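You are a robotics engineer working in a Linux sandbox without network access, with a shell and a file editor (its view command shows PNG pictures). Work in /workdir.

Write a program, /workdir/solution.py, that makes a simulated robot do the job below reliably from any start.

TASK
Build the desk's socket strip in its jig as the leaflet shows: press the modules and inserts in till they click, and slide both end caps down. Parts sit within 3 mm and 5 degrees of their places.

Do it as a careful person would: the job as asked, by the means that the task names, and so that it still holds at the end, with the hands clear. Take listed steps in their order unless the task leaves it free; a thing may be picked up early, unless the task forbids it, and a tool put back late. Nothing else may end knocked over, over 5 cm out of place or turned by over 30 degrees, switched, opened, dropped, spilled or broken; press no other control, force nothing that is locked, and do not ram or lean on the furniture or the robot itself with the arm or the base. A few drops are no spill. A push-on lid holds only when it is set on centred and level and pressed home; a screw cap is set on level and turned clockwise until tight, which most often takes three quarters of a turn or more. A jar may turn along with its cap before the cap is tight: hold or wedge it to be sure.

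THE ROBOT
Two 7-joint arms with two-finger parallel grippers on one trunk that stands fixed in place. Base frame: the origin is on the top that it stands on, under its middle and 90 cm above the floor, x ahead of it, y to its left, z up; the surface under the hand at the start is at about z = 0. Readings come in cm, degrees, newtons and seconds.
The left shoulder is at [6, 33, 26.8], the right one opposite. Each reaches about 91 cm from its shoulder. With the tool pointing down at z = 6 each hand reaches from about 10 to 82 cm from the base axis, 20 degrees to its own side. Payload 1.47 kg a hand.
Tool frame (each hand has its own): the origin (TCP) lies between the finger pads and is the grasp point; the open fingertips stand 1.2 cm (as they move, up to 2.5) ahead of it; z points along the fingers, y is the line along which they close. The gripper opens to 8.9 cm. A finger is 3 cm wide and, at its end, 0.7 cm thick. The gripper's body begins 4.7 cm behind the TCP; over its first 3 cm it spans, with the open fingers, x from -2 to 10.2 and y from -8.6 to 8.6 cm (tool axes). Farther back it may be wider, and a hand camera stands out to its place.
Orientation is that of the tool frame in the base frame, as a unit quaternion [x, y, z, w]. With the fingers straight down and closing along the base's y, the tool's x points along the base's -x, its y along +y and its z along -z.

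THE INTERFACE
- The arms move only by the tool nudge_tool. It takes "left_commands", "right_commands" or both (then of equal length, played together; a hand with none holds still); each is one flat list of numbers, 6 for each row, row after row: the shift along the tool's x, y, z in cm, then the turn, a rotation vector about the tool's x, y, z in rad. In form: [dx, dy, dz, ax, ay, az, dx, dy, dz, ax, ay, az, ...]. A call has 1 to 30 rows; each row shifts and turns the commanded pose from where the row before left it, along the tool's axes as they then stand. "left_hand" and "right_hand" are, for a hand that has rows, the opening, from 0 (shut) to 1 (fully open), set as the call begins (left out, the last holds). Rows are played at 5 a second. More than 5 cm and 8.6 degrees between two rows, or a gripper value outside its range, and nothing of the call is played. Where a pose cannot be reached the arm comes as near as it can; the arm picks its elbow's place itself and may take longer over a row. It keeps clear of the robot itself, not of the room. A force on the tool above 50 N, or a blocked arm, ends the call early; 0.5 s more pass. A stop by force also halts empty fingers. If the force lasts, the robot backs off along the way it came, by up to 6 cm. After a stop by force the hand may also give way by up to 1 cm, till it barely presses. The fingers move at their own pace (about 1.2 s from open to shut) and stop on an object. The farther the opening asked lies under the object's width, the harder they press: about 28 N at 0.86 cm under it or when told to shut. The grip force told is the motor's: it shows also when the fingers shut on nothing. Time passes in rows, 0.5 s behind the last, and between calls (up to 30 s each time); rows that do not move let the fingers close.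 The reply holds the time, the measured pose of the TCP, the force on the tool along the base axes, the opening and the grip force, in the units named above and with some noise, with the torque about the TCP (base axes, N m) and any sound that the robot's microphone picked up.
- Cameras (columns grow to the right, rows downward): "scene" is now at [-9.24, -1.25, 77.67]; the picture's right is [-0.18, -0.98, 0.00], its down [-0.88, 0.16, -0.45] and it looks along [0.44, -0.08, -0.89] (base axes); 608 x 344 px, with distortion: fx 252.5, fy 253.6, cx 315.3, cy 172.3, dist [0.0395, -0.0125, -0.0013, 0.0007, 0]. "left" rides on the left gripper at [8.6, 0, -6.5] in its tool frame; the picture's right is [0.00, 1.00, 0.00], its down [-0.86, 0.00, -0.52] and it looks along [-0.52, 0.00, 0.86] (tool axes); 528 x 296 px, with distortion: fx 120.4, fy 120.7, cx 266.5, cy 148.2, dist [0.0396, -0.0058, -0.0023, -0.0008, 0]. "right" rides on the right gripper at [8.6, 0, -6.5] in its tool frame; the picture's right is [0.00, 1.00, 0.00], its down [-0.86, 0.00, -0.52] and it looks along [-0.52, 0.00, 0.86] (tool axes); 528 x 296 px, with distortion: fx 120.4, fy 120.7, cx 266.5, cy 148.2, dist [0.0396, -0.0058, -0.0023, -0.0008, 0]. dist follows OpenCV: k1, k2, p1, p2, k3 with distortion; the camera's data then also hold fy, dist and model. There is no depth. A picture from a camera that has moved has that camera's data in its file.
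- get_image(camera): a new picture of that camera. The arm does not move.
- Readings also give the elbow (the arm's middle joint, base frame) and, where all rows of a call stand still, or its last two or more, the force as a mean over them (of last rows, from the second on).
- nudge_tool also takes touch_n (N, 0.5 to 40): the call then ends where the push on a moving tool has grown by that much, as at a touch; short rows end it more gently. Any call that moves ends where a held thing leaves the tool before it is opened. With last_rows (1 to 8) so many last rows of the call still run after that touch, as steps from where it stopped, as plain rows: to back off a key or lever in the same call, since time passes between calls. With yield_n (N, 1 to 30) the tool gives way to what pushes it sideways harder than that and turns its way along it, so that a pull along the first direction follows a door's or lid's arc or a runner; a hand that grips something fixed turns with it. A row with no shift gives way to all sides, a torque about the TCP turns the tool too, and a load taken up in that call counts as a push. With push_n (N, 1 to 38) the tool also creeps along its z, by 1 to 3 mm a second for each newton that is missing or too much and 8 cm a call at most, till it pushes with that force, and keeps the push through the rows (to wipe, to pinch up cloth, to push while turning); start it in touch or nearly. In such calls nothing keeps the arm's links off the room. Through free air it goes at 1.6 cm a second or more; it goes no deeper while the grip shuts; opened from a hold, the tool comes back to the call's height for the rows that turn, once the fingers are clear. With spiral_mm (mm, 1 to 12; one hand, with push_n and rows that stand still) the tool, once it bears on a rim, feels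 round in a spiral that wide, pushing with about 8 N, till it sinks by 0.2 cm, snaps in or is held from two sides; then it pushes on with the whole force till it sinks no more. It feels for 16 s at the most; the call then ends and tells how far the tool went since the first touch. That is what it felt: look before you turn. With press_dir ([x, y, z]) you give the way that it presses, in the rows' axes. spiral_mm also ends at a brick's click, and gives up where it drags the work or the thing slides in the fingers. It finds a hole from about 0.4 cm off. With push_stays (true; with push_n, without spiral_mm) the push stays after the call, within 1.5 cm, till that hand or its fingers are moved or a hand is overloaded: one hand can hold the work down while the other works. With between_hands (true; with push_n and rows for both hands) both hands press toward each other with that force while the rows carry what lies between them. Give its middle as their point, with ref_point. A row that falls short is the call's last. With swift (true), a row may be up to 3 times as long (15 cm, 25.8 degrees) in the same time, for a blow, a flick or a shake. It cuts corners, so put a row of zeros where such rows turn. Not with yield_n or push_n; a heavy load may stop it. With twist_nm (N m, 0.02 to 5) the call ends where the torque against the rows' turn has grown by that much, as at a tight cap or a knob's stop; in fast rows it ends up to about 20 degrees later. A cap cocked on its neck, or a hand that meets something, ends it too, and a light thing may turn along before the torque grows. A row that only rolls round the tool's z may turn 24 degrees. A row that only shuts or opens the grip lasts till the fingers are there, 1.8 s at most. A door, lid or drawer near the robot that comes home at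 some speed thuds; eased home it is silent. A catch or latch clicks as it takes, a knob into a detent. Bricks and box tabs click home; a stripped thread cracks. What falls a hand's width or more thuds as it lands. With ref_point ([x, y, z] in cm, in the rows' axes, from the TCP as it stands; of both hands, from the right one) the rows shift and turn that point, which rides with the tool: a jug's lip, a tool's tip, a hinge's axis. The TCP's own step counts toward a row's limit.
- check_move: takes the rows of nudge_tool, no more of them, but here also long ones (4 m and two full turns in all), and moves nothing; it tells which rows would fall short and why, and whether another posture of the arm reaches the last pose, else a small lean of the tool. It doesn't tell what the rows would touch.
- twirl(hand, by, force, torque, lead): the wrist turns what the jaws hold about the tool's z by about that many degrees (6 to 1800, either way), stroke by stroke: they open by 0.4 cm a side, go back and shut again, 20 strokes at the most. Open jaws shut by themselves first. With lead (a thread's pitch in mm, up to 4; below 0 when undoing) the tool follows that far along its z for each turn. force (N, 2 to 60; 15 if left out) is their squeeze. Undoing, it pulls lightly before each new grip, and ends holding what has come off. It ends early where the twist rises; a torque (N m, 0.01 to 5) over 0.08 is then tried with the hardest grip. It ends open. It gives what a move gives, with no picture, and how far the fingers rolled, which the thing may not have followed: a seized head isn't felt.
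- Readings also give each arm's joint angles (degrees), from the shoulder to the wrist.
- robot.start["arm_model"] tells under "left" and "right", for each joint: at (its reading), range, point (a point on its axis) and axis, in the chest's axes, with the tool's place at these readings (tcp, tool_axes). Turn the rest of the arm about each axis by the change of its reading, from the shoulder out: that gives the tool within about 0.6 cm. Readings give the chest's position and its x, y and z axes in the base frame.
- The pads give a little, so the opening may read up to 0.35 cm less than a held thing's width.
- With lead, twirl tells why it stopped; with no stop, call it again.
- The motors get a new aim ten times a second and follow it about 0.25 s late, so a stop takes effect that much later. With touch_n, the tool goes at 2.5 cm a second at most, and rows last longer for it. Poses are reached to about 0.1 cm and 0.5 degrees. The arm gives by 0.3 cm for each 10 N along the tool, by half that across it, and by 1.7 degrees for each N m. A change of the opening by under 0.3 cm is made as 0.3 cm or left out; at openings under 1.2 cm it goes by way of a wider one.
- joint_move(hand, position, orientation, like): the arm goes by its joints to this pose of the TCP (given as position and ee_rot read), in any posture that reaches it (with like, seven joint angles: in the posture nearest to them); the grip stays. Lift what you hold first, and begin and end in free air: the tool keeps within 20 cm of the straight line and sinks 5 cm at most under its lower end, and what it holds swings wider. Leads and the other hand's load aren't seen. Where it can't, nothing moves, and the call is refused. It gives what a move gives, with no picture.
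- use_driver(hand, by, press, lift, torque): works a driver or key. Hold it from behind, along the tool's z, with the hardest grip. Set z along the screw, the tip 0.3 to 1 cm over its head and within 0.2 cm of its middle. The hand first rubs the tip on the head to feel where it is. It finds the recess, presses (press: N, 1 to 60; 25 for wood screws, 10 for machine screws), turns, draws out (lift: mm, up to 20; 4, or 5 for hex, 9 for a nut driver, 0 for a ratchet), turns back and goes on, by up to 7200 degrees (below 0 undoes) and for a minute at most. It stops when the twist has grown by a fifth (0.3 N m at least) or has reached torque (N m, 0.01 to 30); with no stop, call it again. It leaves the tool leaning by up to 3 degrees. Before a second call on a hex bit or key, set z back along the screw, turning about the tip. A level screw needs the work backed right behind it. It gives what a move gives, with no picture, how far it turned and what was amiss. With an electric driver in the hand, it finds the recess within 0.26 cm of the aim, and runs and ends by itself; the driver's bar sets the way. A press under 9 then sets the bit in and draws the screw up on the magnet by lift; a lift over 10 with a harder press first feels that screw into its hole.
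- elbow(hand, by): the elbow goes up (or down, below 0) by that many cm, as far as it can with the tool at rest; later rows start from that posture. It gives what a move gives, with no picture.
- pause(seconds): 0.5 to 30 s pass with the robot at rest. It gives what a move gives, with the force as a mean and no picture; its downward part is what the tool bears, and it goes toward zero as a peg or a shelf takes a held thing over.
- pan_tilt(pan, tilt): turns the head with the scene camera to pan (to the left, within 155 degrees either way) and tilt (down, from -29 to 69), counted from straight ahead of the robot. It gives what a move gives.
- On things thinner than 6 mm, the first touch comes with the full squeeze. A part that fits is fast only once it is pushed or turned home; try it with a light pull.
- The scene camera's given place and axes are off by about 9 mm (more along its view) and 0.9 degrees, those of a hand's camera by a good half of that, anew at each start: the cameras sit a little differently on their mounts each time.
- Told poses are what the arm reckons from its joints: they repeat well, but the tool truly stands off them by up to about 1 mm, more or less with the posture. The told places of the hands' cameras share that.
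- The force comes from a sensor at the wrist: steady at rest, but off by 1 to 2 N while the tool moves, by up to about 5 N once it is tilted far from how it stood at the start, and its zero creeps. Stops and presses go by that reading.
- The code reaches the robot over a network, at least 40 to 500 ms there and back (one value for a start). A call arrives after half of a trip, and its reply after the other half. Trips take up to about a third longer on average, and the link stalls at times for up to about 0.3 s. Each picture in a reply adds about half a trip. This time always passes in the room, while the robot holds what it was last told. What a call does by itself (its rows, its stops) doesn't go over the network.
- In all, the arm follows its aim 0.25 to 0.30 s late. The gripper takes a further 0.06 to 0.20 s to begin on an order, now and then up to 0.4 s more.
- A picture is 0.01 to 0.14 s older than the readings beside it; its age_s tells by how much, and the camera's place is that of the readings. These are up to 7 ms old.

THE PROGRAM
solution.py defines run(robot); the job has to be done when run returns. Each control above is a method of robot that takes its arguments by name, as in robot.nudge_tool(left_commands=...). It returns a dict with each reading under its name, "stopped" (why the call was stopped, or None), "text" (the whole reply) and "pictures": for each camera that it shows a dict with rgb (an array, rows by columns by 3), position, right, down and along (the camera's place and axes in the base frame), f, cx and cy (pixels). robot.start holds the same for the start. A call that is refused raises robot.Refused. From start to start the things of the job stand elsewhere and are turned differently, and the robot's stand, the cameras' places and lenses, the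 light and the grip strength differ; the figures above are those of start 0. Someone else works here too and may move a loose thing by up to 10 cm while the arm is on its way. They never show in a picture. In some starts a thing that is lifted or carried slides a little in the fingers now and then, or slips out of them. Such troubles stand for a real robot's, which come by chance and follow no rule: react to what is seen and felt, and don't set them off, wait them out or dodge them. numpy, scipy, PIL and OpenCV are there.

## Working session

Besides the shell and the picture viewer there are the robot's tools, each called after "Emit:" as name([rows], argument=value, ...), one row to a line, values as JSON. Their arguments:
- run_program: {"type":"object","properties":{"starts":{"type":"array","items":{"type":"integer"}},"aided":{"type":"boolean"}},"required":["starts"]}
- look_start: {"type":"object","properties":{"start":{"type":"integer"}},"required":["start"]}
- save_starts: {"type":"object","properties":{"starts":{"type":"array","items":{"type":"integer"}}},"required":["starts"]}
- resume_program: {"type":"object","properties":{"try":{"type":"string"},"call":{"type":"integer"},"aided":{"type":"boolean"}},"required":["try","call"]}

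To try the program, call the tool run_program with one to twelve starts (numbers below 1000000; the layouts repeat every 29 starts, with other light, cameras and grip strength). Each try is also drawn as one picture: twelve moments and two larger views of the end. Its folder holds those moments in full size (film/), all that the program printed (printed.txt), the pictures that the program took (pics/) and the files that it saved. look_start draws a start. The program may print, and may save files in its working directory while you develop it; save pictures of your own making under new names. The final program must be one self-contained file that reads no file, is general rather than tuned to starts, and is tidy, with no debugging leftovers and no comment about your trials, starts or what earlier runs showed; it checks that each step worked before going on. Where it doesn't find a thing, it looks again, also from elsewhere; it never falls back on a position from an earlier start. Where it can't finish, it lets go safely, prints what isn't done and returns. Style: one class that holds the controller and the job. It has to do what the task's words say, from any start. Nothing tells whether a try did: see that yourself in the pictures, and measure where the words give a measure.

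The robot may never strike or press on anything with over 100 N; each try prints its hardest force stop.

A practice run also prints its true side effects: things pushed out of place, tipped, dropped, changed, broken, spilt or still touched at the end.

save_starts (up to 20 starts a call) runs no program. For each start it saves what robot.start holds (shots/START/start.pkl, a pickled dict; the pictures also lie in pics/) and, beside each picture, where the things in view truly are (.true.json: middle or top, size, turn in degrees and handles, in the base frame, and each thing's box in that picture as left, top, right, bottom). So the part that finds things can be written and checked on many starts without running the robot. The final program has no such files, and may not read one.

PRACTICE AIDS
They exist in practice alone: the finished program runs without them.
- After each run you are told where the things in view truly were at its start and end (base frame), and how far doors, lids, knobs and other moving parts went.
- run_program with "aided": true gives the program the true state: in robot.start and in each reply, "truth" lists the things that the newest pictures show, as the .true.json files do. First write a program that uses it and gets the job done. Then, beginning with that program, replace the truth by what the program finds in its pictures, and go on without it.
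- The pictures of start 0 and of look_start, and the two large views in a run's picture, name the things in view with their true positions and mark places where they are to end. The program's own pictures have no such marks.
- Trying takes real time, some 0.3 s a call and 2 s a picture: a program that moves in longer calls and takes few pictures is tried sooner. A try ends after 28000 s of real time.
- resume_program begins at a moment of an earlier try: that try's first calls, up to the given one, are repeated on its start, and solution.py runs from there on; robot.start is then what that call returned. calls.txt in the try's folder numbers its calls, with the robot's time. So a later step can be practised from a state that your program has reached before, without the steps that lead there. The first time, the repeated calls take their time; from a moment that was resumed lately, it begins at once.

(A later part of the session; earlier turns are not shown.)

```bash
cd /workdir && cat src/a_model.py
```

```text
"""Builds the desk's socket strip in its jig, in the order that the leaflet shows.

The hand cameras are calibrated on the board and the channel. Parts are found by
comparing box models with the pictures, stood upright where they lie, set into
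their slots and pressed home. Lengths are in cm and angles in degrees; a pose is
a 4 x 4 matrix in the base frame.
"""
from collections import Counter
from contextlib import suppress
from itertools import islice, product
from types import SimpleNamespace as Record

import cv2
import numpy as np
from numpy.linalg import inv, norm
from scipy.optimize import minimize
from scipy.spatial.transform import Rotation

X, Y, Z = np.eye(3)


# ---------------------------------------------------------------- geometry

def rigid(position=(0, 0, 0), rotvec=(0, 0, 0)):
    """Poses from positions and rotation vectors (rad)."""
    position, rotvec = np.broadcast_arrays(position, rotvec)
    pose = np.zeros(position.shape[:-1] + (4, 4))
    axes = Rotation.from_rotvec(np.array(rotvec, float).reshape(-1, 3)).as_matrix()
    pose[..., :3, :3] = axes.reshape(position.shape + (3,))
    pose[..., :3, 3] = position
    pose[..., 3, 3] = 1
    return pose


def turn(axis, degrees):
    return rigid(rotvec=np.multiply.outer(np.radians(degrees), axis))


def frame(position, x, y, z):
    return rigid(position, Rotation.from_matrix(np.array([x, y, z]).T).as_rotvec())


def place(pose):
    return pose[..., :3, 3]


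def rotvec(pose):
    return Rotation.from_matrix(pose[..., :3, :3]).as_rotvec()


def carry(pose, points):
    """Points given in the frame of a pose, in the frame that the pose is given in."""
    if pose.ndim == 2:
        return points @ pose[:3, :3].T + place(pose)
    return np.atleast_2d(points) @ pose[:, :3, :3].transpose(0, 2, 1) + place(pose)[:, None]


def stepped(pose, step, pivot):
    """The pose shifted by step[:3] and turned by step[3:] about the pivot."""
    return rigid(pivot + step[..., :3], step[..., 3:]) @ rigid(-pivot) @ pose


def apart(a, b):
    """Distance and angle between two poses."""
    return norm(place(a) - place(b)), np.degrees(norm(rotvec(inv(a) @ b)))


def unit(vectors):
    return vectors / (norm(vectors, axis=-1, keepdims=True) + 1e-12)


def lean(axis):
    """Angle between a direction and straight up."""
    return np.degrees(np.arccos(np.clip(axis[..., 2], -1, 1)))


def bearing(vector):
    return np.degrees(np.arctan2(vector[..., 1], vector[..., 0]))


def wrap(degrees):
    return (degrees + 180) % 360 - 180


def lattice(*ticks):
    return np.stack(np.meshgrid(*ticks, indexing="ij"), -1).astype(float)


def downward(position, heading):
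    """The tool pointing down; the heading leads from its camera to its fingers."""
    return rigid(position) @ turn(Z, heading) @ turn(Y, 180)


# ------------------------------------------------------------------ colours

# A colour is (red against blue, purple against green, brightness) of the log
# picture, counted from the board's. Each paint has a mean and a spread, first
# for faces that look up and then for shaded ones.
COLOUR_AXES = np.array([[1, .5, 0], [0, -1, 1], [-1, .5, 0]], np.float32)
PAINTS = {
    "board": [(0, -.01, 0, .06, .045, .35), (0, -.01, 0, .06, .045, .35)],
    "desk": [(.27, .19, .58, .03, .025, .28), (.27, .18, .10, .03, .025, .28)],
    "white": [(.165, .205, .78, .03, .025, .25), (.17, .18, .17, .035, .03, .30)],
    "grey": [(.125, .205, .33, .03, .025, .22), (.13, .155, -.25, .04, .035, .28)],
    "black": [(.13, .21, -.38, .045, .035, .27), (.14, .13, -1.08, .09, .065, .35)],
    "red": [(1.12, .60, -.27, .30, .10, .33), (1.30, .66, -1.05, .33, .17, .45)],
    "yellow": [(1.26, -.17, .58, .25, .11, .25), (1.58, -.35, .14, .30, .13, .30)],
    "blue": [(-.66, .275, .03, .18, .05, .25), (-.90, .18, -.67, .22, .08, .30)],
    "wood": [(.70, .20, .10, .20, .08, .40), (.70, .20, -.50, .20, .08, .40)],
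    "metal": [(.20, .21, .50, .08, .04, .60), (.20, .20, -.60, .09, .05, .80)],
    "socket": [(.20, .20, -.20, .50, .10, .50), (.20, .20, -.20, .50, .10, .50)],
    "yellow hole": [(1.62, -.26, -.50, .30, .16, .40), (1.62, -.26, -.50, .30, .16, .40)],
}
PAINT = {name: 2 * i for i, name in enumerate(PAINTS)}
MEANS, SPREADS = np.split(np.array(list(PAINTS.values()), np.float32).reshape(-1, 6), 2, axis=1)
MISMATCH = 5.0


def colours_of(rgb):
    """The colour at each pixel; one on a blurred border takes that of the nearer side."""
    soft = cv2.GaussianBlur(rgb, (0, 0), .7)
    steep = np.log(cv2.GaussianBlur(norm(np.gradient(soft, axis=(0, 1)), axis=(0, 3)), (0, 0), .7) + 3)
    rows, columns = np.float32(np.indices(steep.shape) - np.clip(7 * np.array(np.gradient(steep)), -1.5, 1.5))
    return np.log(cv2.remap(soft, columns, rows, cv2.INTER_LINEAR) + 8) @ COLOUR_AXES


def paint_costs(colours):
    """How badly each colour suits each paint, up to MISMATCH."""
    cost = sum(((colours[..., k, None] - MEANS[:, k]) / SPREADS[:, k]) ** 2 for k in range(3))
    return np.minimum(cost / 2, MISMATCH)


# ------------------------------------------------------------------- shapes

def block(half_x, half_y, bottom, top, paint, x=0, y=0, edges="all"):
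    """A box; edges tells which of its edges show crisply: "all", "top" or None."""
    return Record(low=np.array([x - half_x, y - half_y, bottom]),
                  high=np.array([x + half_x, y + half_y, top]), paint=PAINT[paint], edges=edges)


def mark(half_x, half_y, paint, x=0, y=0, round_=False):
    """A hole or a print on a top face."""
    return Record(at=np.array([x, y, 0.]), half=np.array([half_x, half_y, 0.]),
                  paint=PAINT[paint] + 1, round=round_)


def box_edges(low, high, top_only):
    """Rows of a point and a direction along the edges of a box."""
    rows = []
    for axis in range(2 if top_only else 3):
        ticks = [[low[0], high[0]], [low[1], high[1]], [high[2]] if top_only else [low[2], high[2]]]
        count = int(np.clip((high[axis] - low[axis]) / .4, 1, 45))
        ticks[axis] = np.linspace(low[axis], high[axis], count + 2)[1:-1]
        rows += [np.r_[point, np.eye(3)[axis]] for point in lattice(*ticks).reshape(-1, 3)]
    return rows


def make_shape(blocks, marks=(), rounding=0):
    rows = [row for b in blocks if b.edges for row in box_edges(b.low, b.high, b.edges == "top")]
    for m in marks:
        if m.round:
            spokes = turn(Z, np.arange(0, 360, 18))
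            rows += list(np.c_[m.at + m.half * spokes[:, :3, 0], spokes[:, :3, 1]])
        elif m.paint != PAINT["socket"] + 1:
            rows += box_edges(m.at - m.half, m.at + m.half, True)
    low, high = np.min([b.low for b in blocks], 0), np.max([b.high for b in blocks], 0)
    return Record(blocks=list(blocks), marks=list(marks), edges=np.reshape(rows, (-1, 6)), low=low,
                  high=high, middle=(low + high) / 2, radius=norm(high - low) / 2, rounding=rounding)


def joined(shape, other, pose):
    """A shape with another one added at a pose that keeps the boxes square."""
    blocks = []
    for b in other.blocks:
        corners = carry(pose, np.array([b.low, b.high]))
        blocks.append(Record(low=corners.min(0), high=corners.max(0), paint=b.paint, edges=b.edges and "top"))
    marks = [Record(**{**vars(m), "at": carry(pose, m.at)}) for m in other.marks]
    return make_shape(shape.blocks + blocks, shape.marks + marks)


def module(half_x, paint, knobs=(), marks=()):
    return make_shape([block(half_x, 2.45, -1, 0, paint), block(half_x - .16, 2.19, -4.15, -1, paint), *knobs], marks)


def channel():
    def wall(half_x, half_y, x, y):
        return block(half_x, half_y, -3.6, 0, "metal", x, y, "top")

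    blocks = [block(12.3, 2.27, -3.6, -3.3, "metal", edges=None)]
    for side in (1, -1):
        blocks += [wall(13.6, .16, 0, 2.43 * side), wall(.21, 2.27, 12.51 * side, 0)]
        for cheek in (1, -1):
            blocks += [wall(.24, .55, 12.96 * side, 1.72 * cheek), wall(.2, .835, 13.4 * side, 1.435 * cheek)]
    dividers = (-10.125, -7.875, -3.375, 1.125, 5.625, 7.875)
    return make_shape(blocks + [block(.09, 2.27, -3.3, -.4, "black", x, edges="top") for x in dividers])


# A part's origin is the middle of its top, with x along the channel once it is
# in. Its first block is the head, by which it is held, and its second the body.
SHAPES = {
    "switch module": module(1.11, "white", knobs=[block(.61, 1.25, 0, .4, "red")]),
    "fuse module": module(1.11, "grey", knobs=[block(.58, .58, 0, .45, "black", edges=None)]),
    "white mains module": module(2.24, "white", marks=[mark(1.87, 1.87, "white", round_=True)]),
    "red mains module": module(2.24, "red", marks=[mark(1.87, 1.87, "red", round_=True)]),
    "charging module": module(1.11, "black", marks=[mark(.75, .38, "socket", y=y) for y in (1, -1)]),
    "network module": module(2.24, "yellow", marks=[mark(.76, .84, "yellow hole", x=x) for x in (1.1, -1.1)]),
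    "network insert": make_shape([block(.85, .95, -.9, 0, "blue"), block(.7, .79, -2.36, -.9, "blue")],
                                 [mark(.58, .45, "socket")]),
    "end cap": make_shape([block(1.34, 2.56, -1, 0, "black"), block(.72, 2.56, -4.52, -1, "black", x=.62),
                           block(.19, 1.12, -4.52, -1, "black", x=-.81),
                           block(.26, .55, -4.52, -1, "black", x=-.36, edges=None)]),
}
BOARD_TOP, RIM = .8, 4.4
BOARD = make_shape([block(14, 31, -BOARD_TOP, 0, "board", edges="top")])
DESK = make_shape([block(200, 200, -9, 0, "desk", edges=None)])
CHANNEL = channel()
JIG = make_shape([block(10.2, 3.8, -3.6, -2.2, "wood", edges=None)])
JIG_ON_BOARD = rigid((-7, 0, RIM - BOARD_TOP)) @ turn(Z, -90)
LEAFLET = make_shape([block(.5, 22, 0, 30, "white", x=.5, edges=None)])
COLUMN = make_shape([block(6.5, 6.5, -9, 36, "white", edges=None)], rounding=6.5)
HEAD_POLE = make_shape([block(5, 5, -9, 80, "grey", edges=None)], rounding=5)
FENCE = make_shape([block(50, 100, -9, 30, "white", x=77, edges=None)]
                   + [block(50, 50, -9, 28, "white", x=58, y=y, edges=None) for y in (103, -103)])
RESTS = np.array([np.eye(4), turn(Y, 90), turn(X, 90), turn(X, 180), turn(Y, -90), turn(X, -90)])


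def slot(kind, along, top=1., entry=3.2, ways=(0, 180), press=20, fingers=3.2, clicks=True):
    """A part's place in the channel's frame; its foot meets the opening entry cm above that."""
    return Record(kind=kind, poses=rigid((along, 0, top)) @ turn(Z, ways), entry=entry,
                  press=press, fingers=fingers, clicks=clicks)


# The leaflet's steps; the channel's x runs from the robot's left to its right.
STEPS = [
    slot("switch module", -11.25),
    slot("fuse module", -9),
    slot("white mains module", -5.625),
    slot("white mains module", -1.125),
    slot("red mains module", 3.375),
    slot("charging module", 6.75),
    slot("network module", 10.125),
    slot("network insert", 9.025, top=1.9, entry=1.5, press=24, fingers=0),
    slot("network insert", 11.225, top=1.9, entry=1.5, press=24, fingers=0),
    slot("end cap", -13.75, entry=3.6, ways=[180], press=10, clicks=False),
    slot("end cap", 13.75, entry=3.6, ways=[0], press=10, clicks=False),
]

# Where the left camera stands and what it faces, on the board; mirrored for the right one.
SURVEY = [((2, 38, 23), (-3, 15, 0)), ((15, 26, 23), (0, 20, 0)), ((15, 8, 23), (0, 12, 0)),
          ((-2, 0, 16), (-10, 0, 0)), ((-7, -8, 16), (-7, 10, 0)), ((0, 14, 23), (0, 30, 0)),
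          ((-15, 4, 23), (0, 14, 0)), ((-13, 24, 23), (5, 28, 0)), ((-7, 8, 16), (-7, -10, 0))]


def middle(thing):
    return carry(thing.pose, thing.shape.middle)


def distance(things, points, limit=10.):
    """Distance from each point to the nearest of the things, up to a limit; below zero inside one."""
    nearest = np.full(len(points), limit)
    for thing in things:
        offset, rounding = points - middle(thing), thing.shape.rounding
        near = np.flatnonzero(np.einsum("ij,ij->i", offset, offset) < (thing.shape.radius + limit) ** 2)
        local = carry(inv(thing.pose), points[near]).T.copy()
        for b in thing.shape.blocks if len(near) else []:
            out = np.maximum(b.low[:, None] - local, local - b.high[:, None]) + rounding
            gap = norm(np.maximum(out, 0), axis=0) + np.minimum(out.max(0), 0) - rounding
            nearest[near] = np.minimum(nearest[near], gap)
    return nearest


def cast(shape, poses, eyes, rays):
    """For each pose and ray: how many ray lengths away the shape is hit, and on what paint."""
    back = inv(poses).astype(np.float32)
    start = (back[:, :3, :3] @ np.atleast_2d(eyes).T.astype(np.float32) + back[:, :3, 3:]).transpose(1, 0, 2)
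    way = (back[:, :3, :3] @ rays.T.astype(np.float32)).transpose(1, 0, 2)
    slope = 1 / np.where(way == 0, np.float32(1e-9), way)
    upward = abs(poses[:, 2, :3]).argmax(1), np.arange(len(poses))
    depth = np.full(way.shape[1:], 1e3, np.float32)
    paint = np.zeros(depth.shape, np.int8)
    for b in shape.blocks:
        first, second = ((np.float32(corner)[:, None, None] - start) * slope for corner in (b.low, b.high))
        near = np.minimum(first, second)
        enter = near.max(0)
        hit = (enter < np.maximum(first, second).min(0)) & (enter < depth) & (enter > 0)
        depth = np.where(hit, enter, depth)
        paint = np.where(hit, np.int8(b.paint) + (near[upward] < enter), paint)
    if shape.marks:
        spot = start + depth * way
        for m in shape.marks:
            x, y, z = abs(spot - np.float32(m.at)[:, None, None])
            inside = x * x + y * y < m.half[0] ** 2 if m.round else (x < m.half[0]) & (y < m.half[1])
            paint[inside & (z < .01)] = m.paint
    return depth, paint


def render(things, eyes, rays):
    """Depth and paint of what each ray meets first."""
    depth, paint = np.full(len(rays), 1e3), np.full(len(rays), PAINT["desk"])
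    ways = unit(rays)
    for thing in things:
        offset = middle(thing) - eyes
        passing = (offset * offset).sum(-1) - (offset * ways).sum(-1) ** 2
        near = np.flatnonzero(passing < thing.shape.radius ** 2)
        if len(near):
            (d,), (p,) = cast(thing.shape, thing.pose[None], eyes if eyes.ndim == 1 else eyes[near], rays[near])
            closer = d < depth[near]
            depth[near[closer]], paint[near[closer]] = d[closer], p[closer]
    return depth, paint


# ----------------------------------------------------------- hand and arm

FULL_OPENING = 8.89
TRAVEL_HEIGHT = 8.2
NARROW, WIDE = .6, 1.4       # how much wider than a part the fingers open around it


def fingertip(opening):
    """How far the fingertips stand ahead of the TCP; they swing on links."""
    return np.sqrt(5.5 ** 2 - (opening / 2 - .9) ** 2) - 2.99


def finger_points(opening):
    """Points on the finger on the tool's +y side, which thickens towards its knuckle."""
    x, outer, back = lattice(np.linspace(-1.5, 1.5, 9), [0, .5, 1], [0, .4, .8, 1.2, 1.6, 2, 3, 4, 5, 6]).reshape(-1, 3).T
    return np.c_[x, opening / 2 + outer * np.interp(back, [0, 4, 6], [.7, 2.5, 4.2]), fingertip(opening) - back]


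BODY_POINTS = np.vstack([points.reshape(-1, 3) for points in (
    lattice(np.linspace(-2.5, 4, 5), np.linspace(-5.2, 5.2, 7), [-4.5, -6]),
    lattice(np.linspace(-4, 4, 5), np.linspace(-5.2, 5.2, 7), [-7.5, -10, -12.5, -15]),
    lattice([6.5, 8.4, 10.2], [-2.4, -.8, .8, 2.4], [-4.8, -7, -10]))])


def hand_points(opening):
    finger = finger_points(opening)
    return np.vstack([finger, finger * (1, -1, 1)])


def chain(arm, joints):
    """For rows of joint angles: the tool's pose, a point on each joint's axis, and that axis."""
    pose, points, axes = np.eye(4), [], []
    for angle, point, axis in zip(np.radians(joints - arm.zero).T, arm.points, arm.axes):
        pose = pose @ rigid(point, np.outer(angle, axis)) @ rigid(-point)
        points.append(carry(pose, point)[:, 0])
        axes.append(pose[:, :3, :3] @ axis)
    return pose @ arm.tool, np.stack(points, 1), np.stack(axes, 1)


def solve(arm, goals):
    """Elbow-up joint angles for tool poses, and how awkward they are (inf if out of reach)."""
    goals = np.reshape(goals, (-1, 4, 4))
    azimuth = bearing(place(goals) - 20 * goals[:, :3, 2] - arm.points[0])
    joints = np.tile([0, 10, 0, 120, 0, 50, 0.], (len(goals), 1))
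    joints[:, 0] = -arm.side * azimuth
    joints[:, 6] = arm.side * wrap(bearing(goals[:, :3, 1]) + 90 - azimuth)
    for _ in range(25):
        tools, points, axes = chain(arm, joints)
        error = np.c_[(place(goals) - place(tools)) / 30, rotvec(goals @ inv(tools))]
        reached = norm(error, axis=1) < 1e-3
        if reached.all():
            break
        rates = np.concatenate([np.cross(axes, place(tools)[:, None] - points) / 30, axes], -1)
        rates[:, 2] = 0
        damped = rates.transpose(0, 2, 1) @ rates + 1e-3 * np.eye(6)
        step = np.degrees(rates @ np.linalg.solve(damped, error[..., None]))[..., 0]
        joints += step / np.maximum(abs(step).max(1, keepdims=True) / 20, 1)
    joints[:, 6] = wrap(joints[:, 6])
    spare = np.minimum(joints - arm.limits[:, 0], arm.limits[:, 1] - joints).min(1)
    straight = np.minimum(joints[:, 3] - 35, abs(joints[:, 5]))
    strain = np.maximum(20 - spare, 0) / 10 + np.maximum(25 - straight, 0) / 10
    return joints, np.where(reached & (spare > 5), strain, np.inf)


def outline(opening, load=None):
    """Points on the hand and on its load, in the tool's frame, with the room that each needs."""
    points = [BODY_POINTS, hand_points(opening)] + ([carry(load.pose, load.shape.edges[:, :3])] if load else [])
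    points = np.vstack(points)
    return points, .6 * (np.arange(len(points)) < len(BODY_POINTS))


def hand_gap(things, tools, opening, load=None):
    """For each pose of the tool, how near the hand comes to the things."""
    points, room = outline(opening, load)
    gaps = distance(things, carry(tools.reshape(-1, 4, 4), points).reshape(-1, 3), 3.)
    return (gaps.reshape(-1, len(points)) - room).min(1)


def wrist_gap(things, arm, joints):
    """For each row of joint angles, how near the wrist and the forearm come to the things."""
    tools, points, _ = chain(arm, joints)
    balls = np.concatenate([carry(tools, np.outer([-17, -21, -25], Z)), points[:, 5:6],
                            .7 * points[:, 5:6] + .3 * points[:, 3:4]], 1)
    gaps = distance([thing for thing in things if thing is not arm.column], balls.reshape(-1, 3))
    return (gaps.reshape(len(joints), -1) - [5, 5, 5, 7.5, 6.5]).min(1)


def raised(tools, opening, load=None, way=Z):
    """The tool moved along a way till all of the hand and its load is at the travelling height."""
    lowest = carry(tools, outline(opening, load)[0])[..., 2].min(-1)
    return rigid(np.multiply.outer(np.maximum(TRAVEL_HEIGHT - lowest, 0) / way[2], way)) @ tools


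# ----------------------------------------------------------------- pictures

def project(view, points):
    """Pixels of points in the base frame."""
    local = carry(inv(view.pose), points)
    depth = np.maximum(local[..., 2], .01)
    x, y = np.clip(local[..., 0] / depth, -2.4, 2.4), np.clip(local[..., 1] / depth, -1.5, 1.5)
    k1, k2, p1, p2, k3 = view.dist
    r2 = x * x + y * y
    bulge = 1 + r2 * (k1 + r2 * (k2 + r2 * k3))
    bent = np.stack([x * bulge + 2 * p1 * x * y + p2 * (r2 + 2 * x * x),
                     y * bulge + 2 * p2 * x * y + p1 * (r2 + 2 * y * y)], -1)
    return np.where((r2 < 5)[..., None], bent * view.focal + view.centre, -9).astype(np.float32)


def sample(image, pixels, mode=cv2.INTER_LINEAR):
    flat = pixels.reshape(-1, 2)
    rows = np.pad(flat, ((0, 256 - len(flat) % 256), (0, 0))).reshape(-1, 256, 2)
    values = cv2.remap(image, rows, None, mode).reshape(-1, *image.shape[2:])
    return values[:len(flat)].reshape(pixels.shape[:-1] + image.shape[2:])


def edge_misses(thing, others, view, reach):
    """Seeks a thing's visible edges within reach pixels of where they should be.

    Gives the edge points, how many pixels each moves across its edge per cm of
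    shift, by how many pixels it misses, and a weight that is zero if not found.
    """
    eye = place(view.pose)
    points = carry(thing.pose, thing.shape.edges[:, :3])
    shown = sample(view.free, project(view, points)) > 0
    points = points[shown]
    rays = points - eye
    across = unit(np.cross(rays, thing.shape.edges[shown, 3:] @ thing.pose[:3, :3].T))
    pixel = (rays @ view.pose[:3, 2] / view.focal[0])[:, None]
    beside = np.vstack([rays + side * pixel * across for side in (0, -.6, .6)])
    depth, paint = (a.reshape(3, -1) for a in render([thing, *others], eye, beside))
    rgb = np.exp((MEANS + view.tint) @ inv(COLOUR_AXES))
    change = rgb[paint[2]] - rgb[paint[1]]
    shown = (depth[0] > 1 - .05 / norm(rays, axis=1)) & (norm(change, axis=1) > 10)
    points, across, pixel, change = points[shown], across[shown], pixel[shown], change[shown]

    offsets = np.arange(-reach - 1, reach + 1.1, .5)
    pixels = project(view, points[:, None] + offsets[:, None] * (pixel * across)[:, None])
    profile = (sample(view.rgb, pixels, cv2.INTER_CUBIC) * unit(change)[:, None]).sum(-1)
    rise = profile[:, 2:] - profile[:, :-2]
    peaks = rise[:, 1:-1] * ((rise[:, 1:-1] >= rise[:, 2:]) & (rise[:, 1:-1] > rise[:, :-2]))
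    best, row = (peaks * np.exp(-.5 * (offsets[2:-2] / reach) ** 2)).argmax(1), np.arange(len(points))
    before, top, after = (rise[row, best + k] for k in range(3))
    miss = offsets[best + 2] + np.clip(.25 * (before - after) / np.minimum(before - 2 * top + after, -1e-6), -.5, .5)
    weight = np.clip((peaks[row, best] - 2.5) / 16, 0, 1) * sample(view.free, pixels).min(1)
    return points, across / pixel, miss, weight


def sensitivity(points, slope, pivot):
    """How the misses change with a shift and with a turn about the pivot."""
    return np.c_[slope, np.cross(points - pivot, slope)]


def robust_step(rows, miss, weight, reach, stiffness):
    step = np.zeros(rows.shape[1])
    for scale in (1, .5, .25, .2):
        trust = weight / (1 + ((miss - rows @ step) / (scale * reach)) ** 2)
        step = np.linalg.solve(rows.T * trust @ rows + np.diag(stiffness), rows.T * trust @ miss)
    return step


ANY_WAY, LEVEL, FLAT = np.eye(6), np.eye(6)[[0, 1, 2, 5]], np.eye(6)[[0, 1, 5]]
STIFFNESS = np.array([1, 1, 1, 10, 10, 10.])


def fit_edges(thing, others, views, freedom, reaches=(3, 2, 2)):
    """Moves a thing within its freedom onto its edges; gives the share of them that agree.

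    For that share each view may shift a little, since the arm is not exactly where it reckons.
    """
    for reach in reaches:
        found = [edge_misses(thing, others, view, reach) for view in views]
        points, slope, miss, weight = map(np.concatenate, zip(*found))
        rows = sensitivity(points, slope, middle(thing)) @ freedom.T
        step = robust_step(rows, miss, weight, reach, freedom ** 2 @ STIFFNESS)
        thing.pose = stepped(thing.pose, step @ freedom, middle(thing))
    miss = miss - rows @ step
    for own in np.split(np.arange(len(miss)), np.cumsum([len(f[0]) for f in found])[:-1]):
        miss[own] -= slope[own] @ robust_step(slope[own], miss[own], weight[own], reach, np.full(3, 100))
    return ((abs(miss) < .6) & (weight > 0)).sum() / max(len(miss), 10)


def evidence(centre, radius, others, views, count):
    """Rays through a ball, with what each gains if a paint explains it instead of the others."""
    index = np.arange(count)
    disc = radius * np.sqrt((index + .5) / count)[:, None] * turn(Z, 137.508 * index)[:, :2, 0]
    found = []
    for view in views:
        eye = place(view.pose)
        right = unit(np.cross(view.pose[:3, 1], centre - eye))
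        targets = centre + disc @ [right, unit(np.cross(centre - eye, right))]
        pixels = project(view, targets)
        rows = np.c_[np.tile(eye, (count, 1)), unit(targets - eye), sample(view.colour, pixels) - view.tint]
        found.append(rows[sample(view.free, pixels) > 0])
    eyes, rays, colours = np.split(np.vstack(found), 3, axis=1)
    depth, paint = render(others, eyes, rays)
    cost, row = paint_costs(colours), np.arange(len(rays))
    behind = np.min([cost[:, :PAINT["white"]].min(1), cost[row, paint], cost[row, paint ^ 1]], 0)
    return Record(eyes=eyes, rays=rays, depth=depth, cost=cost, gain=behind[:, None] - cost,
                  area=np.pi * radius ** 2 / count)


def judge(shape, poses, seen):
    """For each pose: the gain, the share of its rays that suit it, and the area in sight."""
    depth, paint = cast(shape, poses, seen.eyes, seen.rays)
    shown, row = depth < np.minimum(seen.depth + .2, 999), np.arange(len(seen.rays))
    count = shown.sum(1)
    suits = ((seen.cost[row, paint] < MISMATCH) & (seen.gain[row, paint] > -1.5) & shown).sum(1)
    return (seen.gain[row, paint] * shown).sum(1) * seen.area, suits / np.maximum(count, 1), count * seen.area


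def best_views(views, point, count):
    """The nearest views that have the point and its surroundings in sight."""
    around = point + 2.5 * np.array([X, -X, Y, -Y, Z])
    hidden = [5 - int(sample(view.free, project(view, around)).sum()) for view in views]
    order = np.argsort([norm(place(view.pose) - point) + 12 * n for view, n in zip(views, hidden)])
    return [views[k] for k in order if hidden[k] < 3][:count]
```

```bash
cd /workdir && cat src/b_see.py
```

```text
class StripBuilder:
    """The controller and the job."""

    def __init__(self, robot):
        self.robot = robot
        self.reading = robot.start
        self.random = np.random.default_rng(0)
        self.arms = [self.make_arm(name, side) for name, side in (("left", 1), ("right", -1))]
        self.room = [Record(shape=DESK, pose=np.eye(4)), Record(shape=HEAD_POLE, pose=np.eye(4))]
        self.room += [arm.column for arm in self.arms]
        self.board = self.strip = self.leaflet = None
        self.loose = []          # the parts that are known to lie about
        self.vacated = []        # places from which a part has gone
        self.failed = []         # arms and tool poses that did not work out
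        self.done = []           # the steps whose parts are home
        self.clicks = 0

    def make_arm(self, name, side):
        start = self.robot.start
        model, picture = start["arm_model"][name], start["pictures"][name]
        chest = frame(start["chest position"], *start["chest axes"])
        arm = Record(name=name, side=side, zero=np.array(model["at"]), limits=np.array(model["range"]),
                     points=carry(chest, np.array(model["point"])),
                     axes=unit(np.array(model["axis"]) @ chest[:3, :3].T),
                     tool=chest @ frame(model["tcp"], *model["tool_axes"]),
                     mount=np.eye(4), tint=np.zeros(3), held=None, parked=False)
        arm.column = Record(shape=COLUMN, pose=rigid(arm.points[0] * (1, 1, 0)))
        arm.camera = inv(self.tool(arm)) @ frame(*(picture[key] for key in ("position", "right", "down", "along")))
        return arm

    def tool(self, arm):
        return rigid(self.reading[arm.name + "_position"],
                     Rotation.from_quat(self.reading[arm.name + "_ee_rot"]).as_rotvec())

    def joints(self, arm):
        return np.array(self.reading[arm.name + "_joint angles"])

    def opening(self, arm):
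        return self.reading[arm.name + "_grip_width"]

    def things(self, but=None):
        known = [*self.room, self.board, self.strip, self.leaflet, *self.loose]
        return [thing for thing in known if thing is not None and thing is not but]

    def obstacles(self, but=None):
        """The things, and a fence around the board that keeps the hands off the rest of the desk."""
        return self.things(but) + ([Record(shape=FENCE, pose=self.board.pose)] if self.board else [])

    def to_do(self):
        return [step for step in STEPS if not any(step is done for done in self.done)]

    # ------------------------------------------------------------- seeing

    def snap(self, arm):
        picture = self.robot.get_image(camera=arm.name)["pictures"][arm.name]
        rgb = np.array(picture["rgb"], np.float32)
        view = Record(told=frame(*(picture[key] for key in ("position", "right", "down", "along"))),
                      focal=np.array([picture["f"], picture.get("fy", picture["f"])]),
                      centre=np.array([picture["cx"], picture["cy"]]) - .5,
                      dist=picture.get("dist", np.zeros(5)), opening=self.opening(arm), rgb=rgb,
                      colour=colours_of(rgb))
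        self.correct(arm, view)
        return view

    @staticmethod
    def correct(arm, view):
        """Applies the camera's calibration to a view and masks the gripper out."""
        view.pose, view.tint = view.told @ arm.mount, arm.tint
        tool = view.told @ inv(arm.camera)
        palm = int(project(view, carry(tool, np.array([4, 0, -4.])))[1])
        view.free = np.zeros(view.rgb.shape[:2], np.uint8)
        view.free[2:min(palm, len(view.free) * 3 // 4), 2:-2] = 1
        for finger in np.split(hand_points(view.opening), 2):
            pixels = project(view, carry(tool, finger))
            hull = cv2.convexHull(pixels[pixels[:, 0] > 0].astype(np.int32))
            cv2.fillConvexPoly(view.free, hull, 0)
            cv2.polylines(view.free, [hull], True, 0, 4)

    def find_board(self, views):
        """Finds the green board roughly, as the rectangle that covers the most green."""
        best, size = .2, (2 * BOARD.high[1::-1]).astype(int) + 1
        for yaw in range(-20, 21, 2):
            points = carry(turn(Z, yaw), lattice(range(0, 70), range(-70, 70), [BOARD_TOP])[:, :, 0])
            green = shown = 0
            for view in views:
                pixels = project(view, points)
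                free, colour = sample(view.free, pixels), sample(view.colour, pixels)
                green = green + free * np.where(colour[..., 1] + abs(colour[..., 0]) / 2 < -.1, 1, -.5)
                shown = shown + free
            cover = cv2.GaussianBlur(cv2.blur(green / np.maximum(shown, 1), tuple(size)), (0, 0), 1)
            if cover.max() > best:
                best = cover.max()
                self.board = Record(shape=BOARD, pose=rigid(points.reshape(-1, 3)[cover.argmax()]) @ turn(Z, yaw))
        return self.board is not None

    def measure_tint(self, arm, views):
        """Takes the camera's colour cast and exposure from the board and the desk around it."""
        patch = carry(self.board.pose, lattice(range(-20, 15), range(-38, 39), [0]).reshape(-1, 3))
        found = []
        for view in views:
            pixels = project(view, patch)
            shown = (sample(view.free, pixels) > 0) & (norm(patch - place(view.pose), axis=1) < 35)
            found.append((sample(view.colour, pixels)[shown], self.ground(patch[shown]) > 0))
        colours, on_board = map(np.concatenate, zip(*found))
        board, desk = np.median(colours[on_board], 0), np.median(colours[~on_board], 0)
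        arm.tint = board + np.clip(desk - MEANS[PAINT["desk"]] - board, -.06, .06)

    def calibrate(self, arm, views):
        """Fits the camera's mount together with the board and the channel."""
        self.measure_tint(arm, views)
        for reach in (14, 10, 7, 4, 3, 2, 2, 1.5, 1.5):
            if self.strip is None and reach < 3:
                self.strip = Record(shape=CHANNEL, pose=self.board.pose @ JIG_ON_BOARD)
                self.room.append(Record(shape=JIG, pose=self.strip.pose))
            targets = [self.board, self.strip] if reach < 3 else [self.board]
            found = []
            for view in views:
                self.correct(arm, view)
                for k, thing in enumerate(targets):
                    points, slope, miss, weight = edge_misses(thing, self.things(thing), view, reach)
                    rows = np.zeros((len(miss), 12))
                    rows[:, :6] = -sensitivity(carry(inv(view.pose), points), slope @ view.pose[:3, :3], 0)
                    rows[:, 6 + 3 * k:9 + 3 * k] = sensitivity(points, slope, middle(thing)) @ FLAT.T
                    found.append((rows, miss, weight))
            rows, miss, weight = map(np.concatenate, zip(*found))
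            step = robust_step(rows, miss, weight, reach, np.ones(12))
            arm.mount = arm.mount @ rigid(step[:3], step[3:6])
            for thing, move in zip(targets, step[6:].reshape(2, 3)):
                thing.pose = stepped(thing.pose, move @ FLAT, middle(thing))
        for view in views:
            self.correct(arm, view)
        return np.mean((abs(miss) < .7) & (weight > 0))

    def find_leaflet(self, views):
        """Finds the leaning plane behind the board on which the views agree about the print."""
        sheet = lattice([0], np.arange(-36, 36, .6), np.arange(1.5, 13, .6))[0]

        def plane(back, yaw, slant):
            return self.board.pose @ rigid((BOARD.high[0] + back, 0, -BOARD_TOP)) @ turn(Z, yaw) @ turn(Y, slant)

        def agreement(guess):
            points, prints = carry(plane(*guess), sheet), []
            for view in views:
                pixels = project(view, points)
                grey = sample(view.colour, pixels)[..., 2]
                detail = cv2.GaussianBlur(grey, (0, 0), .7) - cv2.blur(grey, (5, 5))
                prints.append(np.tanh(12 * detail) * cv2.erode(sample(view.free, pixels), np.ones((5, 5))))
            pairs = np.count_nonzero(prints, axis=0) ** 2 + 4
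            columns = ((np.sum(prints, 0) ** 2 - np.square(prints).sum(0)) / pairs).mean(1)
            return np.convolve(columns, np.ones(67) / 67, "same")

        def cost(guess):
            return -agreement(guess).max()

        guess = np.array(min(product(np.arange(0, 12, .8), range(-12, 13, 3), [30]), key=cost))
        simplex = guess + np.vstack([np.zeros(3), np.diag([.4, 1.5, 2])])
        guess = minimize(cost, guess, method="Nelder-Mead", options={"initial_simplex": simplex, "xatol": .05}).x
        self.leaflet = Record(shape=LEAFLET, pose=plane(*guess) @ rigid(sheet[agreement(guess).argmax(), 0] * Y))

    def ground(self, points):
        """Height of the board or the desk under the points."""
        local = abs(carry(inv(self.board.pose), points))
        return BOARD_TOP * ((local[..., 0] < BOARD.high[0]) & (local[..., 1] < BOARD.high[1]))

    def rested(self, shape, poses, may_hover=False):
        """The poses raised or lowered till the shape rests on the ground."""
        points = carry(poses, shape.edges[:, :3])
        rise = (self.ground(points) - points[..., 2]).max(1)
        return rigid(np.outer(np.maximum(rise, 0) if may_hover else rise, Z)) @ poses

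    def refine(self, part, views):
        """Fits a part's pose to its edges; one that nearly stands upright does so exactly."""
        others = self.things(part)
        share = fit_edges(part, others, views, ANY_WAY)
        if lean(part.pose[:3, 2]) < 5:
            part.pose = stepped(part.pose, np.r_[0, 0, 0, np.cross(part.pose[:3, 2], Z)], middle(part))
            share = fit_edges(part, others, views, LEVEL, (2, 2))
        return share

    def identify(self, spot, kinds, views):
        """The part, of any of these kinds and resting on any face, that best explains a spot."""
        radius = max(SHAPES[kind].radius for kind in kinds) + 1
        centre = spot + .3 * radius * Z
        views = best_views(views, centre, 7)
        if len(views) < 2:
            return None
        seen = evidence(centre, radius, self.things(), views, 1800 // len(views))
        may_hover = distance([self.strip], spot[None])[0] < 1.5
        guesses = []
        for kind in kinds:
            shape, symmetric = SHAPES[kind], kind != "end cap"
            for rest in RESTS[:4] if symmetric else RESTS:
                poses = rigid(centre) @ turn(Z, np.arange(0, 360, 15)) @ rest @ rigid(-shape.middle)
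                poses = self.rested(shape, poses, may_hover)
                gains = judge(shape, poses, seen)[0]
                quarters = np.arange(2 if symmetric and abs(rest[2, 2]) > .5 else 4)
                guesses += [Record(kind=kind, shape=shape, pose=poses[k], gain=gains[k], studied=False)
                            for k in gains.argmax() - 6 * quarters]
        for progress in np.linspace(0, 1, 11):
            for guess in guesses:
                steps = self.random.normal(size=(16, 6)) * .6 * .2 ** progress * (1, 1, 1, .35, .35, .35)
                steps[:8, 2:5] = steps[0] = 0
                poses = self.rested(guess.shape, stepped(guess.pose, steps, middle(guess)), may_hover)
                gains = judge(guess.shape, poses, seen)[0]
                guess.pose, guess.gain = poses[gains.argmax()], gains.max()
            guesses = sorted(guesses, key=lambda guess: -guess.gain)[:int(28 - 18 * progress ** .5)]
            guesses = [guess for guess in guesses if guess.gain > (.45 + .3 * progress) * max(guesses[0].gain, 10)]
        seen = evidence(centre, radius, self.things(), views, 1500)
        for guess in guesses:
            guess.sharp = self.refine(guess, views)
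            (guess.gain,), (guess.suits,), (guess.area,) = judge(guess.shape, guess.pose[None], seen)
        part = max(guesses, key=lambda guess: guess.gain * guess.sharp, default=None)
        if part: part.rivals = guesses
        return part

    def occupancy(self, views, on_strip):
        """Points just over the ground, how well each view sees them, and which paints it sees there."""
        points = carry(self.board.pose, lattice(np.arange(-28, 26, .5), np.arange(-45, 45, .5), [0])[:, :, 0])
        inside = (abs(carry(inv(self.strip.pose), points))[..., :2] < CHANNEL.high[:2]).all(-1)
        points[..., 2] = np.where(inside, RIM + 1.5 if on_strip else 0, self.ground(points) + .7)
        flat, weights, paints = points.reshape(-1, 3), [], []
        for view in views:
            pixels = project(view, flat)
            cost = paint_costs(sample(view.colour, pixels) - view.tint)[:, :PAINT["wood"]]
            odds = np.exp(-np.minimum(cost[:, ::2], cost[:, 1::2]))
            paints.append(odds / odds.sum(1, keepdims=True))
            weights.append(sample(view.free, pixels) * np.minimum(28 / norm(flat - place(view.pose), axis=1), 1) ** 4)
        return points, np.array(weights, np.float32), np.array(paints, np.float32)

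    def missing(self):
        return Counter(step.kind for step in self.to_do()) - Counter(part.kind for part in self.loose)

    def detect(self, views, on_strip=False):
        """Adds the missing parts that stand where no view sees the ground."""
        grid, weights, paints = self.occupancy(views, on_strip)
        points = grid.reshape(-1, 3)
        untried = np.ones(len(points), bool)
        added = self.things()
        for _ in range(6 + 2 * sum(self.missing().values())):
            if not self.missing():
                break
            untried &= distance(added, points) > .4
            for view, weight in zip(views, weights):
                shown = np.flatnonzero(weight)
                weight[shown] *= render(added, place(view.pose), points[shown] - place(view.pose))[0] > 1
            shares = np.einsum("vn,vnp->np", weights, paints) / (weights.sum(0)[:, None] + .3)
            filled = np.maximum(shares[:, 2:].sum(1) - 3 * shares[:, 0] - 1.5 * shares[:, 1], 0) * untried
            filled *= np.count_nonzero(weights > .1, axis=0) >= 2
            filled = cv2.GaussianBlur(filled.reshape(grid.shape[:2]), (0, 0), 2).ravel()
            if filled.max() < .12:
                break
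            spot = points[filled.argmax()]
            away = norm(points - spot, axis=1)
            share = shares[away < .8].mean(0)
            kinds = [kind for kind, shape in SHAPES.items() if share[shape.blocks[0].paint // 2] > .15]
            part = self.identify(spot, kinds, views) if set(kinds) & set(self.missing()) else None
            self.note(spot, filled.max(), part)
            if part and part.suits > .6 and part.sharp > .47 and part.gain > part.area:
                self.loose.append(part)
                added = [part]
            else:
                untried &= away > 2.5
                added = []

    def forget(self, part):
        self.loose = [other for other in self.loose if other is not part]

    def has_gone(self, part, views, others):
        """Whether the views have a part's place in sight and show something else there."""
        views = [view for view in best_views(views, middle(part), 3) if norm(place(view.pose) - middle(part)) < 35]
        if not views:
            return False
        seen = evidence(middle(part), part.shape.radius, others, views, 400)
        _, (suits,), (area,) = judge(part.shape, part.pose[None], seen)
        self.note("gone?", part.kind, suits, area) if suits < .7 and area > 1 else 0
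        return area > .6 * part.shape.radius ** 2 and suits < .5

    def review(self, views):
        """Forgets the parts that are no longer where they were."""
        for part in [part for part in self.loose if self.has_gone(part, views, self.things(part))]:
            self.forget(part)
            self.vacated.append(middle(part))

    def see_load(self, arm):
        """Takes a picture of the held part and follows it if it has slid or turned between the pads."""
        self.check_grip(arm)
        view, tool, load = self.snap(arm), self.tool(arm), arm.held
        freedom = np.array([np.r_[tool[:3, 0], 0, 0, 0], np.r_[tool[:3, 2], 0, 0, 0], np.r_[0, 0, 0, tool[:3, 1]]])
        expected = Record(shape=load.shape, pose=tool @ load.pose)
        seen = evidence(middle(expected), load.shape.radius + 1.5, self.things(), [view], 1500)
        slid = Record(**vars(expected))
        for size in np.geomspace(.7, .08, 7):
            steps = self.random.normal(size=(80, 3)) * size * (1, 1, .5)
            steps[0] = 0
            poses = stepped(slid.pose, steps @ freedom, place(slid.pose))
            slid.pose = poses[judge(load.shape, poses, seen)[0].argmax()]
        for guess, favour in ((expected, 1.15), (slid, 1)):
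            sharp = fit_edges(guess, self.things(), [view], freedom)
            guess.merit = favour * sharp * judge(load.shape, guess.pose[None], seen)[0][0]
            self.note("load", sharp, guess.merit, (place(inv(tool) @ guess.pose) - place(load.pose)), np.degrees(rotvec(inv(tool) @ guess.pose @ inv(load.pose))))
        pose = inv(tool) @ max(expected, slid, key=lambda guess: guess.merit).pose
        shift, angle = apart(pose, load.pose)
        if shift > .2 or angle > 3:
            load.pose = pose
        return view
```

```bash
cd /workdir && cat src/c_move.py
```

```text
    # ------------------------------------------------------------- moving

    def nudge(self, arm, rows, **options):
        """Plays rows and counts the clicks; tells whether the call ended early."""
        self.reading = self.robot.nudge_tool(**{arm.name + "_commands": np.ravel(rows).tolist()}, **options)
        self.clicks += any(line.startswith("heard") and ("snap" in line or "click" in line)
                           for line in self.reading["text"].splitlines())
        return bool(self.reading["stopped"])

    def glide(self, arm, goal, stride=2., **options):
        """Moves the tool in a straight line; tells whether it was stopped."""
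        here = self.tool(arm)
        length, angle = apart(here, goal)
        count = int(np.clip(np.ceil(max(length / stride, angle / 6)), 1, 30))
        step = np.r_[place(goal) - place(here), rotvec(goal @ inv(here))]
        poses = stepped(here, np.outer(np.linspace(0, 1, count + 1), step), place(here))
        moves = inv(poses[:-1]) @ poses[1:]
        return self.nudge(arm, np.c_[place(moves), rotvec(moves)], **options)

    def set_fingers(self, arm, opening):
        if abs(opening - self.opening(arm)) > .15:
            self.nudge(arm, np.zeros(6), **{arm.name + "_hand": float(min(opening / FULL_OPENING, 1))})

    def lift(self, arm, way=Z):
        """Rises to the travelling height."""
        goal = raised(self.tool(arm), self.opening(arm), arm.held, way)
        if apart(self.tool(arm), goal)[0] > .3:
            self.glide(arm, goal, **({"touch_n": 18} if arm.held else {}))

    def way_is_free(self, arm, postures):
        """Whether the arm stays off everything while its joints turn evenly through the postures."""
        joints = np.vstack([np.linspace(a, b, int(abs(b - a).max() / 4) + 2) for a, b in zip(postures, postures[1:])])
        tall = [thing for thing in self.obstacles() if thing.shape.high[2] > RIM]
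        tall.append(Record(shape=DESK, pose=rigid(5.8 * Z)))
        gaps = np.c_[hand_gap(tall, chain(arm, joints)[0], self.opening(arm), arm.held), wrist_gap(tall, arm, joints)]
        return (gaps > np.minimum(gaps[[0, -1]].min(0) - .2, 1.2)).all()

    def travel(self, arm, goal):
        """Goes through free air by the joints, by way of higher places if the direct way is not free."""
        def higher(pose, by):
            inward = (30, 12 * arm.side, 0) - place(pose) * (1, 1, 0)
            return rigid(unit(inward) * min(norm(inward), by) + min(by, max(38 - pose[2, 3], 0)) * Z) @ pose

        arm.parked = False
        for start_by, goal_by in sorted(product((0, 4, 12, 25), repeat=2), key=sum):
            stops = [higher(pose, by) for pose, by in ((self.tool(arm), start_by), (goal, goal_by)) if by] + [goal]
            postures, strain = solve(arm, stops)
            if np.isinf(strain).any() or not self.way_is_free(arm, [self.joints(arm), *postures]):
                continue
            try:
                for stop, posture in zip(stops, postures):
                    self.reading = self.robot.joint_move(
                        hand=arm.name, position=place(stop).tolist(), like=posture.tolist(),
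                        orientation=Rotation.from_matrix(stop[:3, :3]).as_quat().tolist())
                    if self.reading["stopped"]:
                        break
            except self.robot.Refused as refusal:
                self.note("refused", refusal)
                if goal_by and stop is goal:
                    break
                continue
            length, angle = apart(self.tool(arm), goal)
            if length < 1 and angle < 4:
                return
            break
        self.failed.append((arm, goal))
        raise RuntimeError("the arm found no way")

    def park(self, arm):
        """Swings the arm out to its own side, high over the desk."""
        if not arm.parked:
            outward = turn(Z, 60 * arm.side)[:3, 0]
            self.travel(arm, downward(place(arm.column.pose) + 28 * outward + 36 * Z, bearing(-outward)))
            arm.parked = True

    def make_room_for(self, arm):
        for other in self.arms:
            if other is not arm:
                self.park(other)

    def effort(self, arm, tools):
        """How costly it is to bring the tool to each pose; inf where the arm cannot or should not."""
        joints, strain = solve(arm, tools)
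        cost = strain + abs(joints - self.joints(arm)).max(1) / 400 + .3 * arm.parked
        for _, pose in [failure for failure in self.failed if failure[0] is arm]:
            offset = inv(pose) @ tools.reshape(-1, 4, 4)
            beside = norm((place(tools) - place(pose))[..., :2], axis=-1)
            cost += 6 * ((beside < 2.5) & (norm(rotvec(offset), axis=1) < .3))
        return np.where(wrist_gap(self.obstacles(), arm, joints) > 0, cost, np.inf)

    # ------------------------------------------------------------ looking

    def viewpoint(self, arm, eye, target):
        """The easiest tool pose that has the camera about at eye, facing the target, and its cost."""
        pull, rise, swing = lattice([0, .2, .4, .6], [0, 4], range(-80, 81, 20)).reshape(-1, 3).T
        eyes = eye + np.outer(pull, (target - eye) * (1, 1, 0)) + np.outer(rise, Z)
        tools = downward(eyes, bearing(target - eye) + swing) @ rigid(-place(arm.camera))
        cost = self.effort(arm, tools) + 4 * pull + rise / 4 + (swing / 55) ** 2
        cost[hand_gap(self.obstacles(), tools, FULL_OPENING) < 2] = np.inf
        return tools[cost.argmin()], cost.min()

    def look(self, arm, sights):
        """Pictures from those of the (eye, target) pairs that the arm can get to."""
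        self.make_room_for(arm)
        self.set_fingers(arm, FULL_OPENING)
        views = []
        for eye, target in sights:
            tool, cost = self.viewpoint(arm, eye, target)
            if np.isfinite(cost):
                with suppress(RuntimeError):
                    self.travel(arm, tool)
                    views.append(self.snap(arm))
        return views

    def survey(self, arm, scatter=0):
        """Pictures of the arm's half of the board and of the channel."""
        sights = np.array(SURVEY, float) * (1, arm.side, 1)
        sights[:, 0, :2] += self.random.uniform(-scatter, scatter, (len(sights), 2))
        return self.look(arm, carry(self.board.pose, sights))

    def map_desk(self):
        """Finds the board, calibrates both cameras, then finds the leaflet and the parts."""
        for arm in self.arms:
            self.glide(arm, rigid(max(36 - self.tool(arm)[2, 3], 0) * Z) @ self.tool(arm), stride=4)
        left = self.arms[0]
        with suppress(RuntimeError):
            self.make_room_for(left)
        if not self.arms[1].parked:
            self.park(left)
        views = []
        for y in (8, 30, -15):
            views += self.look(left, np.array([[(42, y, 44), (20, y, 0)]], float))
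            if views and self.find_board(views):
                break
        else:
            raise RuntimeError("the board is nowhere in sight")
        self.leaflet = Record(shape=LEAFLET, pose=self.board.pose @ rigid(BOARD.high[0] * X) @ turn(Y, 25))
        views = []
        for arm in self.arms:
            own = self.survey(arm)
            if self.calibrate(arm, own) < .5:
                own += self.survey(arm, scatter=3)
                if self.calibrate(arm, own) < .4:
                    raise RuntimeError("the pictures do not fit the board and the channel")
            views += own
        self.find_leaflet(views)
        self.detect(views)

    def study(self, spot):
        """Looks closely at a spot from all round and takes fresh stock of the parts near it."""
        spot = np.r_[spot[:2], 2]
        around = turn(Z, np.arange(0, 360, 72) + self.random.uniform(0, 72))[:, :3, 0]
        sights = [(spot + 11 * way + 14.3 * Z, spot) for way in around]
        arm = min(self.arms, key=lambda arm: sum(min(self.viewpoint(arm, *sight)[1], 5) for sight in sights))
        sights.sort(key=lambda sight: wrap(bearing(sight[0] - spot) - bearing(spot - arm.points[0])),
                    reverse=bool(arm.side * self.joints(arm)[6] > 0))
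        views = self.look(arm, sights)
        self.loose = [part for part in self.loose if norm((middle(part) - spot)[:2]) > 2]
        self.review(views)
        self.take_stock(views)
        for part in self.loose:
            part.studied |= norm((middle(part) - spot)[:2]) < 4

    def take_stock(self, views):
        """Seeks the missing parts on the ground, and then on the channel."""
        for on_strip in (False, True):
            if len(views) > 1 and self.missing():
                self.detect(views, on_strip)

    def locate(self, step):
        """A part for the step, known well enough to plan with; looks again and again for a lost one."""
        sweeps = 0
        for _ in range(12):
            goal = place(self.strip.pose @ step.poses[0])
            part = min((part for part in self.loose if part.kind == step.kind), default=None,
                       key=lambda part: norm(middle(part) - goal) + lean(part.pose[:3, 2]) / 4)
            if self.vacated and self.missing():
                self.study(self.vacated.pop())
            elif part is None and sweeps < 4:
                arm = max(self.arms, key=lambda arm: arm.parked == (sweeps > 0))
                views = self.survey(arm, scatter=2 + sweeps)
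                self.review(views)
                self.take_stock(views)
                sweeps += 1
            elif part is None:
                break
            elif not part.studied and (lean(part.pose[:3, 2]) > 1 or part.shape.blocks[0].paint == PAINT["black"]):
                self.study(middle(part))
            else:
                self.vacated.clear()
                return part
        raise LookupError(f"no {step.kind} is in sight")
```

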